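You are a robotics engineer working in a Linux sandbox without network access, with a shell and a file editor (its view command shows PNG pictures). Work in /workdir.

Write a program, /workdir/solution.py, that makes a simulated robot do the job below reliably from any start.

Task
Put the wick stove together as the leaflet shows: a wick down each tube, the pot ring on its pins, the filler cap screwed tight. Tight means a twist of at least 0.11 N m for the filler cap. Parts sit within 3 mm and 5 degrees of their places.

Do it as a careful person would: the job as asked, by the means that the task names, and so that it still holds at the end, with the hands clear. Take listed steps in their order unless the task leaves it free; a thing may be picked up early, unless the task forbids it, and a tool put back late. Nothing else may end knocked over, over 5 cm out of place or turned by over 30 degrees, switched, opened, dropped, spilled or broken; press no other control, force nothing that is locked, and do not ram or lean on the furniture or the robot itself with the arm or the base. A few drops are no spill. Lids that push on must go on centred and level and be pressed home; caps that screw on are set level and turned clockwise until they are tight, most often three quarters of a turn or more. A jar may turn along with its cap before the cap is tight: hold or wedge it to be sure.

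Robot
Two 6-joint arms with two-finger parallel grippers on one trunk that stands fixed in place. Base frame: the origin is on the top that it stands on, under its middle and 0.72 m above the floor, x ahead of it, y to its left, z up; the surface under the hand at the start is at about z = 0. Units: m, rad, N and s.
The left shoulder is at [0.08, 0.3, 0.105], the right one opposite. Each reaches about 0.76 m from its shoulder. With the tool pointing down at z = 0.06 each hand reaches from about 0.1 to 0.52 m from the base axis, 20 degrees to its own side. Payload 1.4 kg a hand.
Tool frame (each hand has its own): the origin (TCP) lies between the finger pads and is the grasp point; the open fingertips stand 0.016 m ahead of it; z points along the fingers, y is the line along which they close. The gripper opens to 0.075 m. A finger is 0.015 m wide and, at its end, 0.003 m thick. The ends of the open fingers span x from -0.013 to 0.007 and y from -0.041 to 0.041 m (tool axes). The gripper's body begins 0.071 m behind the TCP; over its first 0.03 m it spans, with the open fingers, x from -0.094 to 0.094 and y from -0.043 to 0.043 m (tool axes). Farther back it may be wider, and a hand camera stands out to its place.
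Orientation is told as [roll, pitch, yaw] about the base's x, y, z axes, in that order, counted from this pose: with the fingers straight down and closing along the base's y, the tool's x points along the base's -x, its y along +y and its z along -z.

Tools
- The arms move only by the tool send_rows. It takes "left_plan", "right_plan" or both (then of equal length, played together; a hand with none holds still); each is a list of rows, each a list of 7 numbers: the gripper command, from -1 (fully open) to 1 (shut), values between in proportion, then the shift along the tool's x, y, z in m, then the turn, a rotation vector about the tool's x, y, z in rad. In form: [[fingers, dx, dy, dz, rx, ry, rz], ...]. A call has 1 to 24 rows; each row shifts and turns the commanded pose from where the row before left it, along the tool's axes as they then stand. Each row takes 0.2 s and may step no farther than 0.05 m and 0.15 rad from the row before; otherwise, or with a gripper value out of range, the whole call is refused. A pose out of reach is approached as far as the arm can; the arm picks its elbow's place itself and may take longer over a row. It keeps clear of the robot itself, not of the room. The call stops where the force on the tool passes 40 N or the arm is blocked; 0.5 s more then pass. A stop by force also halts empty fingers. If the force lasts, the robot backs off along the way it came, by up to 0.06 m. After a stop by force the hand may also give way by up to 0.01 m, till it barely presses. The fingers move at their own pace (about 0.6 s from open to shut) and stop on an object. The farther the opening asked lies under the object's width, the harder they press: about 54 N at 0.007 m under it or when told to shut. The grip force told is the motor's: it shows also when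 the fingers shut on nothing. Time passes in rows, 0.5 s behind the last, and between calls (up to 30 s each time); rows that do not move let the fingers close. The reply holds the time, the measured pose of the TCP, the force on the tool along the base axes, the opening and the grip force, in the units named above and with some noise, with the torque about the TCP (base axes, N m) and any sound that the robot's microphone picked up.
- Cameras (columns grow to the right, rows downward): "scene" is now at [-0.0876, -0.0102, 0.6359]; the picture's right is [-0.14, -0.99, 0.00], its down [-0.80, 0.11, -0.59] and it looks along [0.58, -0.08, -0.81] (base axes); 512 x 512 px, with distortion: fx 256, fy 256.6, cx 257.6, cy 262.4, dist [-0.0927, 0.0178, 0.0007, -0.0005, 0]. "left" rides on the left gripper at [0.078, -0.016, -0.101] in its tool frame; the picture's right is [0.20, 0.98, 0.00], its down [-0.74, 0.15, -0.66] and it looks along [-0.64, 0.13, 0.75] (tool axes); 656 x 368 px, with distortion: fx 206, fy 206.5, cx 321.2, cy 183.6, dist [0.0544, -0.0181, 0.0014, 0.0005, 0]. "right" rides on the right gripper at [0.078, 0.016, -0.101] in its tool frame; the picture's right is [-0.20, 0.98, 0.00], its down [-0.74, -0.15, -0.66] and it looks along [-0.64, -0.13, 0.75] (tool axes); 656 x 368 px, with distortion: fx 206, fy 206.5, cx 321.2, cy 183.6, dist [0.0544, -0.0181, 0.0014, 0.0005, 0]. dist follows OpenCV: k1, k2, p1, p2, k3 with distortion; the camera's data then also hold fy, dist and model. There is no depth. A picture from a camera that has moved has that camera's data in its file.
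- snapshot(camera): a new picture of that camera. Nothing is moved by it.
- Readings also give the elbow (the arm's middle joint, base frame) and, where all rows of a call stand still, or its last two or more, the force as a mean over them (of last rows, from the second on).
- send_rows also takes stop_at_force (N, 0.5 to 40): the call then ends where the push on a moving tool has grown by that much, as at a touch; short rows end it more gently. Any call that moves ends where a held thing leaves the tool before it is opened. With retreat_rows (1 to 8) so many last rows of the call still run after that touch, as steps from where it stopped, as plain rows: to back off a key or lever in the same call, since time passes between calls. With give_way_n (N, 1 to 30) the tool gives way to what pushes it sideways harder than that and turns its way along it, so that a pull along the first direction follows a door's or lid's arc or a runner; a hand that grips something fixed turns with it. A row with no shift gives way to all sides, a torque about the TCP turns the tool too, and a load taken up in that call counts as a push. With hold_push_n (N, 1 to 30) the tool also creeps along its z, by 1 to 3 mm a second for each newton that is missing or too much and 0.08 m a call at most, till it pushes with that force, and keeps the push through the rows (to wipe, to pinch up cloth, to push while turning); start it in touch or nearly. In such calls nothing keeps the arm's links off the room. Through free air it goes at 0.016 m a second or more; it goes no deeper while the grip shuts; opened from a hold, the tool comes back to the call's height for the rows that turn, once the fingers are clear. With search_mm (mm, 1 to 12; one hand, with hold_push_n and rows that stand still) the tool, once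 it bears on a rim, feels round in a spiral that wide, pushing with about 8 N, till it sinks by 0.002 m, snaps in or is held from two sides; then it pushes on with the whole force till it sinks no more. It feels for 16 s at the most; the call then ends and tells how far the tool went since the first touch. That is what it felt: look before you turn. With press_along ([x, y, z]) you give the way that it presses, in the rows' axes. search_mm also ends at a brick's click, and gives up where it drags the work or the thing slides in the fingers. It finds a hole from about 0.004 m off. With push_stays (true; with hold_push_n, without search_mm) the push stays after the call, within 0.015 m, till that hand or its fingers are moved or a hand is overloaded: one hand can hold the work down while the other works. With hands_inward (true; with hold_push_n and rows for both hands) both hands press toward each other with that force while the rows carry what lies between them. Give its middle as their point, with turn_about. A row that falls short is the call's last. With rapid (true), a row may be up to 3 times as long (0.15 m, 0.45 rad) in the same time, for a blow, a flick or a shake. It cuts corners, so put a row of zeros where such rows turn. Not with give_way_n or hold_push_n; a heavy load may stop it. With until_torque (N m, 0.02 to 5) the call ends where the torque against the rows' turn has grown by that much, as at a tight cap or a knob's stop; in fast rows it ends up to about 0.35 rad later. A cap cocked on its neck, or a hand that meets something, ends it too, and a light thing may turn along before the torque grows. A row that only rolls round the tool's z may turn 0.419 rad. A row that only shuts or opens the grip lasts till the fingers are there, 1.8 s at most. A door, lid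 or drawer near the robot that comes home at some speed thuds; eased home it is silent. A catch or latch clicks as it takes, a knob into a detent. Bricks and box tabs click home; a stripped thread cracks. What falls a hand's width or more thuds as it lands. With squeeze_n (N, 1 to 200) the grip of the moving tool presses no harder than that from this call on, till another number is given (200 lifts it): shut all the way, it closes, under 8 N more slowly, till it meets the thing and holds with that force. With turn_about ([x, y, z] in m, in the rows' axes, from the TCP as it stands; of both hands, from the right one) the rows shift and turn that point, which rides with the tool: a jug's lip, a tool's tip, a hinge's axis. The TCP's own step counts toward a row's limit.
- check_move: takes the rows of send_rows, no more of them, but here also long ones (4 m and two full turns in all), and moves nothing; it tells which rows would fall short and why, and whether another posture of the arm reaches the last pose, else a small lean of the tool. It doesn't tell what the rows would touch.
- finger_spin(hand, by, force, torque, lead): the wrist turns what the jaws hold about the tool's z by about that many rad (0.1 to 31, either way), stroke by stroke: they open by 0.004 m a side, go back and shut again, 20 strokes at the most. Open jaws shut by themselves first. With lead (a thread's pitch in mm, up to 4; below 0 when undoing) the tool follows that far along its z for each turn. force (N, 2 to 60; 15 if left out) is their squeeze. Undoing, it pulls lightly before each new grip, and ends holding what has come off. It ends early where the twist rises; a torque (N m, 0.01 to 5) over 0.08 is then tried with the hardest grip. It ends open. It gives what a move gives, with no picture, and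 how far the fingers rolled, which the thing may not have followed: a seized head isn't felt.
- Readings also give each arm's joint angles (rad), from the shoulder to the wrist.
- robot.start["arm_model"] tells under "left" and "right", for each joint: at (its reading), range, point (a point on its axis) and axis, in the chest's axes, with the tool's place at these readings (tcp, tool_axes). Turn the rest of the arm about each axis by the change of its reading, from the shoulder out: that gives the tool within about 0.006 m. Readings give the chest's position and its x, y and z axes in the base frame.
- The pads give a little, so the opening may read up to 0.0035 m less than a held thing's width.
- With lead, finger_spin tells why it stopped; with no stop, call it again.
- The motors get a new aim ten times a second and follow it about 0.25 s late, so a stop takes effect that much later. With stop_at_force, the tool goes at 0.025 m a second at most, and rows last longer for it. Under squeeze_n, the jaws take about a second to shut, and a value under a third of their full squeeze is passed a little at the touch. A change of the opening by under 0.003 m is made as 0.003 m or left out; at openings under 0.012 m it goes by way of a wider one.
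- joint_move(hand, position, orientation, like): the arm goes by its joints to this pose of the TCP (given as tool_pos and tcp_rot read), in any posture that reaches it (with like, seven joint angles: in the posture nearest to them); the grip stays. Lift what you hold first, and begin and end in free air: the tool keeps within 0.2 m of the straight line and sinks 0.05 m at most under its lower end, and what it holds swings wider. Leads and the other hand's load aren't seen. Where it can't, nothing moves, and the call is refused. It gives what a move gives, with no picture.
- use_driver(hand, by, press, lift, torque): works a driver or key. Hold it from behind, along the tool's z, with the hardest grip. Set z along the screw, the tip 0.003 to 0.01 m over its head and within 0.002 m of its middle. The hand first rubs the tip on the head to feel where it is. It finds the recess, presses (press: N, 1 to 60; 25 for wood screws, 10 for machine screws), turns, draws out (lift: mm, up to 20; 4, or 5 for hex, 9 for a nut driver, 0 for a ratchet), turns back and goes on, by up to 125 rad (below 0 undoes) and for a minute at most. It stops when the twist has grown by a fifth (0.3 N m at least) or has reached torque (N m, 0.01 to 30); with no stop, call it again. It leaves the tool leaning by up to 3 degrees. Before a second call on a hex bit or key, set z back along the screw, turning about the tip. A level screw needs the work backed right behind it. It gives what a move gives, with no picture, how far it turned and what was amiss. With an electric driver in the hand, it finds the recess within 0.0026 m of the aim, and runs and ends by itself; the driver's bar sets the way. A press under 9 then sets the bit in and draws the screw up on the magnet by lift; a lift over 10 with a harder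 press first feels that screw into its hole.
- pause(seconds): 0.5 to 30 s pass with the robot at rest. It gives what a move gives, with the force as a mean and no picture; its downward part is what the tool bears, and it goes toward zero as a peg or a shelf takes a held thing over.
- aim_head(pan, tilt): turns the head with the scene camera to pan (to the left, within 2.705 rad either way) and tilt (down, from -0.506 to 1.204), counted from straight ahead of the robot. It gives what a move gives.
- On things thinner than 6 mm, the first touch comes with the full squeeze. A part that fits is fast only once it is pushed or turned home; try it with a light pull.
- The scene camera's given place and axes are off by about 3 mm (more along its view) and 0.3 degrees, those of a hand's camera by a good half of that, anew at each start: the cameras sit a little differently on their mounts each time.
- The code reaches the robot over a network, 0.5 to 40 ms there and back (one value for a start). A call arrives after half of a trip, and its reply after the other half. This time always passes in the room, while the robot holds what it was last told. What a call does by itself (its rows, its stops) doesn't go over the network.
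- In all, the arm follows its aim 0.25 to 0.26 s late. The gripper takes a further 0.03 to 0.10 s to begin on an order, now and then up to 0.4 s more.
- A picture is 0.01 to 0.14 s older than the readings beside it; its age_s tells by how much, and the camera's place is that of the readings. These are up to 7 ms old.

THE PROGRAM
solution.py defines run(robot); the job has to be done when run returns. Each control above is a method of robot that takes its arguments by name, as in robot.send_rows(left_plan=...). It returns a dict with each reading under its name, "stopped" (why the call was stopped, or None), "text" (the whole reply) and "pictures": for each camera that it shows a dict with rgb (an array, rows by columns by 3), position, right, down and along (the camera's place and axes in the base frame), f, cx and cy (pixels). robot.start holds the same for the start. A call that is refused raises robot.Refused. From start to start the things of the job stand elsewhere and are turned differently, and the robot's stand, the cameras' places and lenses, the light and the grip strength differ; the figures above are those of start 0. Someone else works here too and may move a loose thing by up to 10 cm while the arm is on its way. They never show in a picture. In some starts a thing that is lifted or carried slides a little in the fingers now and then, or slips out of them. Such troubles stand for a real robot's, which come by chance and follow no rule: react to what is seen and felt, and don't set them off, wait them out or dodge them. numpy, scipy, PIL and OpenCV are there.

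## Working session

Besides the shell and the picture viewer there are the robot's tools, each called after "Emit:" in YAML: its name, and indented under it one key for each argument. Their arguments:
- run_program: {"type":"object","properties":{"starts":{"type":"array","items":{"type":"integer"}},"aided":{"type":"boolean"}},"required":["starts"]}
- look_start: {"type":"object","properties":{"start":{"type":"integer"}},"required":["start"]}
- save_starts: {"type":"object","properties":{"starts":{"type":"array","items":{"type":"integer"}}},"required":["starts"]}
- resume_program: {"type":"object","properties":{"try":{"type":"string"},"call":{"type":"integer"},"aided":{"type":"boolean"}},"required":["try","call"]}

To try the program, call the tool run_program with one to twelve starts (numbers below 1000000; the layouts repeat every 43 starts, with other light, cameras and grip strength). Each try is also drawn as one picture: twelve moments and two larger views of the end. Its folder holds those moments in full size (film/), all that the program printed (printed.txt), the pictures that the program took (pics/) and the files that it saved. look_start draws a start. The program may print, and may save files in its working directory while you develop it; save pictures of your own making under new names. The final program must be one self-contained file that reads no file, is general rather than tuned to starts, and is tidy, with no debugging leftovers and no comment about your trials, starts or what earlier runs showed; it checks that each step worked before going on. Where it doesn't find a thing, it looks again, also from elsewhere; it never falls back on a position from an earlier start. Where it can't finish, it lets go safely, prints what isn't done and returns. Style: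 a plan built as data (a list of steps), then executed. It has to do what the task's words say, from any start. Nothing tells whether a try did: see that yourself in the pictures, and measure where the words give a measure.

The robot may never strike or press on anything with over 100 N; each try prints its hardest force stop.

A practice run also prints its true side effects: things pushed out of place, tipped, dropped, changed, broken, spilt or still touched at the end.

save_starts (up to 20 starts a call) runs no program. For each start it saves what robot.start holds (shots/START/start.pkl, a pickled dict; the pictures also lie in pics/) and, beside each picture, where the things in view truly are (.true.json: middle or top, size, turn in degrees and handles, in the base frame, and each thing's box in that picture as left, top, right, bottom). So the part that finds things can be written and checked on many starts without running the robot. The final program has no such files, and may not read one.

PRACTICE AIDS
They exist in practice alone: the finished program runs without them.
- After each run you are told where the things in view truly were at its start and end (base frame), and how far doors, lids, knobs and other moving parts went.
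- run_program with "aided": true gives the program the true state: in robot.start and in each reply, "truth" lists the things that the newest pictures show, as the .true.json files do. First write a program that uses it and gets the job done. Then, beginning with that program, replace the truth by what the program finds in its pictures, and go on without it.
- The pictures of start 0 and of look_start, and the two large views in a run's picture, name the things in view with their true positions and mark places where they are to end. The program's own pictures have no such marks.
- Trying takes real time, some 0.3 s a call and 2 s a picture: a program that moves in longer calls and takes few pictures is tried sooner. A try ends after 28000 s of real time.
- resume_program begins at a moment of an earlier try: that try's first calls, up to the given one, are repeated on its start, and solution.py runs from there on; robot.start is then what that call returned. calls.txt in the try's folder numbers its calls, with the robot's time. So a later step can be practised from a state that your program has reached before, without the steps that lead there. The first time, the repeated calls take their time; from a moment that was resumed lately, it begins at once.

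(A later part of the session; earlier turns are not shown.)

View /workdir/view/a.png

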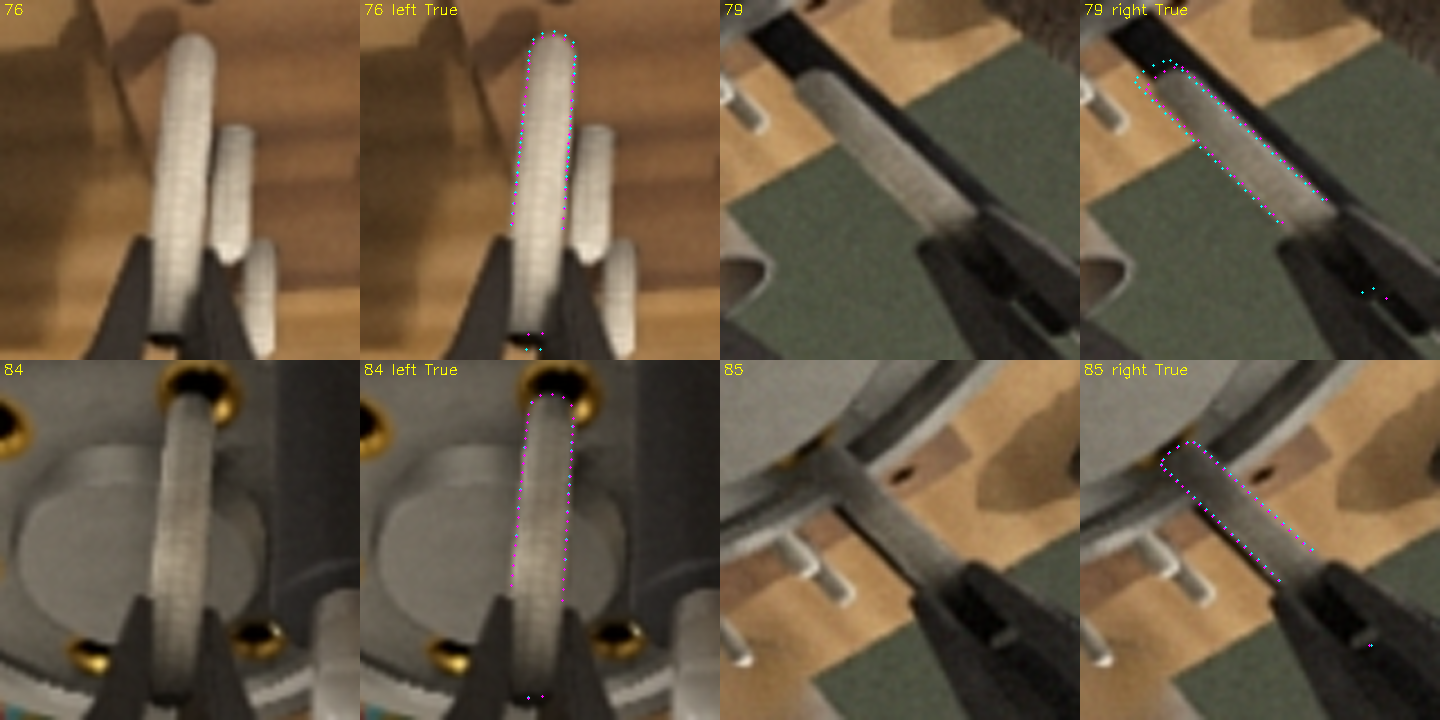

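```bash
cd /workdir && ls -la . src dev && wc -l src/*.py dev/*.py && cat dev/build.sh
```

```text
.:
total 108
drwxr-xr-x  9 agent agent  4096 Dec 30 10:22 .
drwxr-xr-x 22 root  root   4096 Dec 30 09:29 ..
drwxr-xr-x  2 agent agent  4096 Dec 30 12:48 dev
drwxr-xr-x  2 agent agent  4096 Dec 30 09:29 pics
drwxr-xr-x 16 agent agent  4096 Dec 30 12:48 runs
drwxr-xr-x 48 agent agent  4096 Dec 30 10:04 shots
-rw-r--r--  1 agent agent 69558 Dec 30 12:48 solution.py
drwxr-xr-x  2 agent agent  4096 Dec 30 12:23 src
drwxr-xr-x  3 agent agent  4096 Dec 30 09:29 start0
-rw-r--r--  1 agent agent   710 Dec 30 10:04 tab.py
drwxr-xr-x  2 agent agent  4096 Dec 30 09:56 view

dev:
total 268
drwxr-xr-x 2 agent agent   4096 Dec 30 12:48 .
drwxr-xr-x 9 agent agent   4096 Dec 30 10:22 ..
-rw-r--r-- 1 agent agent   1253 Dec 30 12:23 aid.py
-rw-r--r-- 1 agent agent   3564 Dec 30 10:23 ba.pkl
-rw-r--r-- 1 agent agent   6033 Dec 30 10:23 ba.py
-rw-r--r-- 1 agent agent   3474 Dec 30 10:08 base0.py
-rwxr-xr-x 1 agent agent    304 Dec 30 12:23 build.sh
-rw-r--r-- 1 agent agent   2621 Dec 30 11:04 cal1.py
-rw-r--r-- 1 agent agent   1856 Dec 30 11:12 cal2.py
-rw-r--r-- 1 agent agent   2159 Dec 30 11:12 cal3.py
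-rw-r--r-- 1 agent agent   2470 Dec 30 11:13 cal4.py
-rw-r--r-- 1 agent agent   5779 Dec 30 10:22 core0.py
-rw-r--r-- 1 agent agent   2876 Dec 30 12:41 dims.py
-rw-r--r-- 1 agent agent    504 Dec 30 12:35 ed.py
-rw-r--r-- 1 agent agent   2064 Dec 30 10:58 exp.py
-rw-r--r-- 1 agent agent   3047 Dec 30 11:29 fake.py
-rw-r--r-- 1 agent agent   2191 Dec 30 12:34 fing.py
-rw-r--r-- 1 agent agent   4355 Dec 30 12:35 hooks.py
-rw-r--r-- 1 agent agent 131769 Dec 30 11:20 keep6.pkl
-rw-r--r-- 1 agent agent    638 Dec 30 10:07 kin0.py
-rw-r--r-- 1 agent agent    371 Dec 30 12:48 leaf.py
-rw-r--r-- 1 agent agent   1260 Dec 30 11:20 lib.py
-rw-r--r-- 1 agent agent    784 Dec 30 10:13 ml.py
-rw-r--r-- 1 agent agent    700 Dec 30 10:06 mont.py
-rw-r--r-- 1 agent agent   2175 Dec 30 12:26 ov.py
-rw-r--r-- 1 agent agent   1986 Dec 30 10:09 survey.py
-rw-r--r-- 1 agent agent    240 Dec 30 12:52 t.py
-rw-r--r-- 1 agent agent   2613 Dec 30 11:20 t1.py
-rw-r--r-- 1 agent agent   2835 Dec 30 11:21 t2.py
-rw-r--r-- 1 agent agent   3134 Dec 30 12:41 t3.py
-rwxr-xr-x 1 agent agent    266 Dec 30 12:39 tr.sh
-rw-r--r-- 1 agent agent   2750 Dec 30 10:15 vis0.py

src:
total 104
drwxr-xr-x 2 agent agent 4096 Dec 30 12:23 .
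drwxr-xr-x 9 agent agent 4096 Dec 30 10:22 ..
-rw-r--r-- 1 agent agent 2891 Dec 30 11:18 a_geometry.py
-rw-r--r-- 1 agent agent 8524 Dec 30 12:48 b_shapes.py
-rw-r--r-- 1 agent agent 4677 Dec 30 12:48 c_things.py
-rw-r--r-- 1 agent agent 5569 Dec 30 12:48 d_arm.py
-rw-r--r-- 1 agent agent 8140 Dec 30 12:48 e_vision.py
-rw-r--r-- 1 agent agent 4508 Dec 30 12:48 f_belief.py
-rw-r--r-- 1 agent agent 6719 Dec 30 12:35 g_hand.py
-rw-r--r-- 1 agent agent 4328 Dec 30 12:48 h_bench.py
-rw-r--r-- 1 agent agent 8674 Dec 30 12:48 i_planning.py
-rw-r--r-- 1 agent agent 1106 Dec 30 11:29 j_finding.py
-rw-r--r-- 1 agent agent 7274 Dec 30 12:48 k_skills.py
-rw-r--r-- 1 agent agent  790 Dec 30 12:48 l_plan.py
-rw-r--r-- 1 agent agent  357 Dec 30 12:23 m_run.py
   111 src/a_geometry.py
   163 src/b_shapes.py
    74 src/c_things.py
   116 src/d_arm.py
   141 src/e_vision.py
   112 src/f_belief.py
   141 src/g_hand.py
    81 src/h_bench.py
   175 src/i_planning.py
    25 src/j_finding.py
   164 src/k_skills.py
    17 src/l_plan.py
    14 src/m_run.py
    23 dev/aid.py
    78 dev/ba.py
    67 dev/base0.py
    42 dev/cal1.py
    27 dev/cal2.py
    29 dev/cal3.py
    32 dev/cal4.py
    97 dev/core0.py
    35 dev/dims.py
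     6 dev/ed.py
    38 dev/exp.py
    43 dev/fake.py
    39 dev/fing.py
    79 dev/hooks.py
    15 dev/kin0.py
     9 dev/leaf.py
    19 dev/lib.py
    15 dev/ml.py
    15 dev/mont.py
    28 dev/ov.py
    34 dev/survey.py
     3 dev/t.py
    41 dev/t1.py
    24 dev/t2.py
    37 dev/t3.py
    47 dev/vis0.py
  2256 total
#!/bin/bash
cd /workdir; python3 - "$@" <<'P'
import glob,sys
t="\n\n".join(open(f).read().strip("\n")+"\n" for f in sorted(glob.glob('src/*.py')))
for n in sys.argv[1:]: t+=open(f'dev/{n}.py').read()
open('solution.py','w').write(t); compile(t,'solution.py','exec'); print(len(t.split("\n")),'lines')
P
```

```bash
cd /workdir && cat src/a_*.py src/b_*.py src/c_*.py
```

```text
from collections import namedtuple
from functools import cached_property

import cv2
import numpy as np
from scipy.linalg import block_diag
from scipy.spatial.transform import Rotation

# ======================================================================================
# Geometry. A pose is a 4 x 4 matrix; lengths are in m, angles in rad.
# ======================================================================================

UP = np.array([0.0, 0.0, 1.0])
DEG = np.pi / 180
RANDOM = np.random.default_rng(0)


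def rot(vector):
    return cv2.Rodrigues(np.asarray(vector, float))[0]


def rot_vector(matrix):
    return Rotation.from_matrix(matrix).as_rotvec()


def rot_x(angle):
    return rot([angle, 0, 0])


def rot_y(angle):
    return rot([0, angle, 0])


def rot_z(angle):
    return rot([0, 0, angle])


def pose_of(axes=None, place=(0, 0, 0)):
    pose = np.eye(4)
    if axes is not None:
        pose[:3, :3] = axes
    pose[:3, 3] = place
    return pose


def inverse(pose):
    return pose_of(pose[:3, :3].T, -pose[:3, :3].T @ pose[:3, 3])


def carry(pose, points):
    return np.asarray(points, float) @ pose[:3, :3].T + pose[:3, 3]


def shifted(pose, by):
    return pose_of(pose[:3, :3], pose[:3, 3] + by)


def turned(pose, vector, about=None):
    """The pose turned by a rotation vector (outer axes) about a point, or its own origin."""
    about = pose[:3, 3] if about is None else np.asarray(about, float)
    turn = rot(vector)
    return pose_of(turn @ pose[:3, :3], about + turn @ (pose[:3, 3] - about))


def nudged(pose, step, about=None):
    """The pose shifted by step[:3] and turned by step[3:6], in the outer axes."""
    return shifted(turned(pose, step[3:6], about), step[:3])


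def gap(start, end):
    """The step that nudges one pose onto another."""
    return np.r_[end[:3, 3] - start[:3, 3], rot_vector(end[:3, :3] @ start[:3, :3].T)]


def lever(offset):
    """Takes a small step about one point to the same step about a point that far from it."""
    matrix = np.eye(6)
    matrix[:3, 3:] = np.cross(np.eye(3), offset).T
    return matrix


def length(vector):
    return float(np.linalg.norm(vector))


def unit(vectors):
    vectors = np.asarray(vectors, float)
    return vectors / np.maximum(np.linalg.norm(vectors, axis=-1, keepdims=True), 1e-12)


def heading(angle):
    angle = np.asarray(angle, float)
    return np.stack([np.cos(angle), np.sin(angle), np.zeros_like(angle)], -1)


def wrapped(angle, period=2 * np.pi):
    return (angle + period / 2) % period - period / 2


def swing(start, end):
    """The shortest rotation vector that takes one direction to another."""
    axis = np.cross(start, end)
    return unit(axis) * np.arctan2(length(axis), np.dot(start, end))


def tilt_of(pose):
    return float(np.arccos(np.clip(pose[2, 2], -1, 1)))


def yaw_of(pose):
    return float(np.arctan2(pose[1, 0], pose[0, 0]))
# ======================================================================================
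# Shapes. Everything is made of tubes and boxes, which give both the edges that a camera
# should see and the room that the arms have to leave.
# ======================================================================================

# How the inside of an edge looks against what lies beside it.
NONE, DARK, TEAL, RED, BRASS, HOLE, PALE, GREY, WOOD, ANY, CORD = range(-1, 10)
TOP, BOTTOM, BOTH, NEITHER = (1,), (-1,), (1, -1), ()

Solid = namedtuple("Solid", "pose half radius outline face ends")
Edges = namedtuple("Edges", "points along outward looks")


def tube(inner, outer, low, high, outline=NONE, face=NONE, ends=BOTH, at=(0, 0)):
    radius = (inner + outer) / 2 if inner else 0.0
    return Solid(pose_of(None, [at[0], at[1], (low + high) / 2]),
                 (outer - radius, outer, (high - low) / 2), radius, outline, face, ends)


def box(xs, ys, zs, outline=NONE, face=NONE, ends=BOTH, axes=np.eye(3)):
    low, high = np.array([xs, ys, zs], float).T
    return Solid(pose_of(axes, axes @ (low + high) / 2), (high - low) / 2, np.nan, outline, face, ends)


class Solids:
    """Tubes and boxes in one frame, laid out for tests on many points at once."""

    def __init__(self, placed):
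        pairs = [(pose @ solid.pose, solid) for pose, solids in placed for solid in solids]
        poses = np.array([pose for pose, _ in pairs])
        self.axes = poses[:, :3, :3].transpose(1, 2, 0).reshape(3, -1)
        self.origin = np.einsum("mji,mj->im", poses[:, :3, :3], poses[:, :3, 3]).ravel()
        self.half = np.array([solid.half for _, solid in pairs]).T
        self.radius = np.array([solid.radius for _, solid in pairs])
        self.round = ~np.isnan(self.radius)

    def local(self, points):
        return np.split(points @ self.axes - self.origin, 3, axis=-1)

    def distance(self, points):
        x, y, z = self.local(points)
        dx = np.abs(np.where(self.round, np.sqrt(x * x + y * y) - self.radius, x)) - self.half[0]
        dy = np.where(self.round, -1.0, np.abs(y) - self.half[1])
        dz = np.abs(z) - self.half[2]
        outside = np.sqrt(np.maximum(dx, 0) ** 2 + np.maximum(dy, 0) ** 2 + np.maximum(dz, 0) ** 2)
        return (outside + np.minimum(np.maximum(np.maximum(dx, dy), dz), 0)).min(axis=1)

    def entry(self, eye, points, slack=0.0007):
        """The share of the way from the eye to each point at which a solid is met; inf if none is."""
        start = self.local(eye)
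        way = [np.where(np.abs(end - begin) < 1e-9, 1e-9, end - begin) for begin, end in zip(start, self.local(points))]
        near, far = 0.0, 1.0
        for begin, step, half in zip(start, way, (np.where(self.round, self.half[1], self.half[0]), *self.half[1:])):
            middle, reach = -begin / step, (half - slack) / np.abs(step)
            near, far = np.maximum(near, middle - reach), np.minimum(far, middle + reach)
        square = way[0] ** 2 + way[1] ** 2
        middle = -(start[0] * way[0] + start[1] * way[1]) / square
        miss = start[0] ** 2 + start[1] ** 2 - middle ** 2 * square
        outer = np.where(self.round, self.half[1] - slack, 9.0)
        bore = np.where(self.radius > 0, self.radius - self.half[0] + slack, 0.0)
        outer, bore = (np.sqrt(np.maximum(radius ** 2 - miss, 0) / square) for radius in (outer, bore))
        near, far = np.maximum(near, middle - outer), np.minimum(far, middle + outer)
        near = np.where(np.abs(near - middle) < bore, middle + bore, near)
        return np.where(near < far, near, np.inf).min(axis=1)


def balls_hide(balls, eye, points):
    way, to_ball = points - eye, balls[:, :3] - eye
    square = (way ** 2).sum(axis=1)[:, None]
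    dot = way @ to_ball.T
    share = np.clip(dot / square, 0, 1)
    return ((to_ball ** 2).sum(axis=1) - 2 * share * dot + share ** 2 * square < balls[:, 3] ** 2).any(axis=1)


def spaced(span, spacing, least=1):
    count = max(least, round(span / spacing))
    return (np.arange(count) + 0.5) * span / count, span / count


def walls_of(solid):
    """A tube's walls: their radius, and 1 for the outer one or -1 for the inner one."""
    return [(solid.half[1], 1)] + ([(solid.radius - solid.half[0], -1)] if solid.radius else [])


def borders_of(solid, spacing):
    """Runs of points where two faces meet: points, steps along, both normals, the first face's look."""
    half = np.array(solid.half)
    if np.isnan(solid.radius):
        x, y, z = np.eye(3)
        for wall, run in ((x, y), (y, -x), (-x, -y), (-y, x)):
            for first, way, face in [(end * z, run, solid.face) for end in solid.ends] + [(run, z, NONE)]:
                places, step = spaced(2 * np.abs(way) @ half, spacing)
                yield (first + wall - way) * half + places[:, None] * way, step * way, first, wall, face
        return
    for radius, side in walls_of(solid):
        places, step = spaced(2 * np.pi * radius, spacing, 10)
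        out = heading(places / radius)
        for end in solid.ends:
            yield radius * out + end * half[2] * UP, step * np.cross(UP, out), end * UP, side * out, solid.face


class Shape:
    """A rigid thing's form. Its z is its upright axis; folds tells how often it repeats about it."""

    def __init__(self, solids, folds=0, spacing=0.004):
        self.solids, self.folds = solids, folds
        self.body = Solids([(np.eye(4), solids)])
        borders, flanks = [], []
        for solid in solids:
            if solid.outline == NONE and solid.face == NONE:
                continue
            for points, *vectors, face in borders_of(solid, spacing):
                vectors = [np.broadcast_to(vector, points.shape) @ solid.pose[:3, :3].T for vector in vectors]
                borders.append(np.c_[(carry(solid.pose, points), *vectors, np.tile([face, solid.outline], (len(points), 1)))])
            if not np.isnan(solid.radius):
                places, step = spaced(2 * solid.half[2], spacing)
                flanks += [(*(solid.pose[:3, 3] + (z - solid.half[2]) * UP), solid.half[1], side, step, solid.outline)
                           for z in places for side in (1, -1)]
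        self.borders, self.flanks = np.vstack(borders), np.array(flanks).reshape(-1, 7)

    @cached_property
    def hull(self):
        """Points on the edges of all its solids."""
        return np.vstack([carry(solid.pose, run[0]) for solid in self.solids
                          for run in borders_of(solid._replace(ends=BOTH), 0.014)])

    @cached_property
    def middle(self):
        return np.array([0, 0, (self.hull[:, 2].min() + self.hull[:, 2].max()) / 2])

    @cached_property
    def size(self):
        return np.linalg.norm(self.hull - self.middle, axis=1).max()

    def edges(self, eye):
        """The edges that show to an eye, all in the shape's own frame."""
        points, along, first, second, (face, outline) = *np.split(self.borders[:, :12], 4, axis=1), self.borders[:, 12:].T
        sees_first, sees_second = (((eye - points) * normal).sum(axis=1) > 0 for normal in (first, second))
        looks = np.where(sees_first & (face != NONE), face, np.where(sees_first != sees_second, outline, NONE))
        centres, (radius, side, step, flank_looks) = self.flanks[:, :3], self.flanks[:, 3:].T
        dx, dy = (eye - centres)[:, :2].T
        out = heading(np.arctan2(dy, dx) + side * np.arccos(np.minimum(radius / np.hypot(dx, dy), 1)))
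        looks = np.r_[looks, np.where(np.hypot(dx, dy) > radius, flank_looks, NONE)].astype(int)
        points, seen = np.r_[points, centres + radius[:, None] * out], looks != NONE
        seen[seen] = self.body.entry(eye, points[seen]) > 1
        return Edges(points[seen], np.r_[along, step[:, None] * UP][seen],
                     np.r_[np.where(sees_first[:, None], second, first), out][seen], looks[seen])


class Outline:
    """The dark outline of something that is always seen from the same side, as chains of corners."""

    def __init__(self, chains):
        runs = []
        for corners in chains:
            for start, end in zip(corners, corners[1:]):
                places, step = spaced(length(end - start), 0.0015)
                points = start + places[:, None] * unit(end - start)
                runs.append(np.c_[points, np.tile(step * unit(end - start), (len(points), 1)), points - corners.mean(axis=0)])
        self.runs = np.vstack(runs)

    def edges(self, _):
        return Edges(*np.split(self.runs, 3, axis=1), np.full(len(self.runs), DARK))
# ======================================================================================
# The things of the job, each in its own frame with the origin under its middle.
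# ======================================================================================

PLATE_TOP, PIN_SHOULDER, NECK_TOP = 0.0912, 0.1802, 0.0675
TUBE_PLACES = 0.039 * heading(np.arange(30, 360, 60) * DEG)
POST_BEARINGS = np.array([90, -30, -150]) * DEG
POST_PLACES = 0.09 * heading(POST_BEARINGS)
NECK_PLACE = np.array([0.0, -0.1276, 0.0])

STOVE = Shape([tube(0, 0.1016, 0.0058, 0.047, TEAL),
               tube(0, 0.045, 0.047, 0.0858),
               tube(0, 0.0708, 0.0858, PLATE_TOP, GREY),
               tube(0, 0.0242, 0.09, 0.0989, face=ANY, ends=TOP),
               tube(0.0535, 0.0615, 0.09, 0.097),
               box((-0.012, 0.012), (-0.125, -0.1), (0.02, 0.046)),
               tube(0, 0.0145, 0.025, 0.061, TEAL, ends=NEITHER, at=NECK_PLACE),
               tube(0.0065, 0.0104, 0.061, NECK_TOP, BRASS, BRASS, TOP, NECK_PLACE)]
              + [tube(0, 0.0063, 0.089, PLATE_TOP + 0.0002, face=HOLE, ends=TOP, at=place) for place in TUBE_PLACES]
              + [tube(0, 0.0058, 0.047, PIN_SHOULDER, DARK, ends=TOP, at=place) for place in POST_PLACES]
              + [tube(0, 0.003, PIN_SHOULDER + 0.003, 0.191, ANY, ends=NEITHER, at=place) for place in POST_PLACES], folds=1)

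# The board's origin is the middle of its top. The table, the walls and the leaflet go with it.
BOARD_TOP, BOARD_HALF, BLOCK_TOP = 0.015, np.array([0.165, 0.44]), 0.028
STOVE_ON_BOARD = np.array([-0.045, 0.01, 0.0])
WICK_HOLES = np.array([(x, y, 0.0) for x in (-0.06, -0.02, 0.02) for y in (0.225, 0.185)])
BOARD = Shape([box((-0.165, 0.165), (-0.44, 0.44), (-BOARD_TOP, 0), face=WOOD, ends=TOP),
               box((-0.08, 0.04), (0.165, 0.245), (0, BLOCK_TOP), DARK, ends=TOP)]
              + [box((x - 0.006, x + 0.006), (-0.386, -0.226), (0, 0.012)) for x in (0.015, 0.105)]
              + [box((-0.43, 0.37), (-0.5, 0.46), (-0.08, -BOARD_TOP))], folds=1, spacing=0.008)
SURROUNDINGS = [box((0.375, 0.6), (-0.7, 0.9), (-0.1, 1.0)),
                box((-0.6, 0.6), (-0.7, -0.505), (-0.1, 1.0)),
                box((0.138, 0.19), (-0.49, -0.015), (0.07, 0.43), axes=rot_y(36 * DEG))]
ROBOT_STAND = [tube(0, 0.05, 0, 0.7)] + [solid for y in (0.3, -0.3) for solid in (
    tube(0, 0.045, 0, 0.065, at=(0.06, y)), box((0.02, 0.1), (y - 0.1, y + 0.1), (0, 0.012)))]

WICK = Shape([tube(0, 0.0039, 0.001, 0.058, CORD)], spacing=0.002)
INNER_SLEEVE = Shape([tube(0.0267, 0.0293, 0, 0.0754, GREY, PALE)])
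OUTER_SLEEVE = Shape([tube(0.048, 0.0508, 0, 0.0802, GREY, PALE)])
SHIELD = Shape([tube(0.0639, 0.0671, 0, 0.055, NONE, PALE)])
SPREADER = Shape([tube(0, 0.0257, 0, 0.0055, BRASS, ends=BOTTOM),
                  tube(0, 0.031, 0.0055, 0.0092, BRASS),
                  tube(0, 0.0085, 0.0092, 0.0247, ANY, ends=TOP)], spacing=0.003)
CAP = Shape([tube(0, 0.0149, 0, 0.017, RED)], spacing=0.002)
POT_RING = Shape([tube(0.068, 0.082, 0, 0.007, DARK)]
                 + [tube(0.0045, 0.0097, 0, 0.007, DARK, at=place) for place in POST_PLACES]
                 + [box((0.0264, 0.0797), (-0.0026, 0.0026), (0.007, 0.0238), DARK, axes=rot_z(bearing))
                    for bearing in POST_BEARINGS], folds=3)

# A grip closes along the part's y on a point, which lies `ahead` of the TCP toward the fingertips.
# The hand may lean by any of the leans; spin turns the whole grip about the part's axis.
Grip = namedtuple("Grip", "point width opening leans ahead spin cost", defaults=(0.008, 0.0, 0.0))
FROM_ABOVE = np.arange(-20, 61, 10) * DEG
ALL_ROUND = np.r_[FROM_ABOVE, np.arange(80, 330, 20) * DEG]


def wall_grips(shape):
    wall = shape.solids[0]
    return [Grip((0, side * wall.radius, 2 * wall.half[2] - 0.011), 2 * wall.half[0], 0.018, FROM_ABOVE, 0.004)
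            for side in (1, -1)]


# A kind of part: how it looks, how it is gripped and with what force.
Kind = namedtuple("Kind", "shape grips squeeze")
KINDS = {
    "wick": Kind(WICK, [Grip((0, 0, 0.052), 0.0078, 0.02, ALL_ROUND)], 20),
    "inner sleeve": Kind(INNER_SLEEVE, [Grip((0, 0, 0.062), 0.0586, 0.075, ALL_ROUND)], 25),
    "flame spreader": Kind(SPREADER, [Grip((0, 0, 0.02), 0.018, 0.034, FROM_ABOVE, 0.011)], 30),
    "wind shield": Kind(SHIELD, wall_grips(SHIELD), 50),
    "outer sleeve": Kind(OUTER_SLEEVE, wall_grips(OUTER_SLEEVE), 50),
    "pot ring": Kind(POT_RING, [Grip((side * 0.04, 0, 0.015), 0.0052, 0.02, FROM_ABOVE, 0.004, spin)
                                for side, spin in ((1, np.pi / 2), (-1, -np.pi / 2))], 50),
    "filler cap": Kind(CAP, [Grip((0, 0, 0.011), 0.03, 0.046, ALL_ROUND, 0.011)], 30),
}
```

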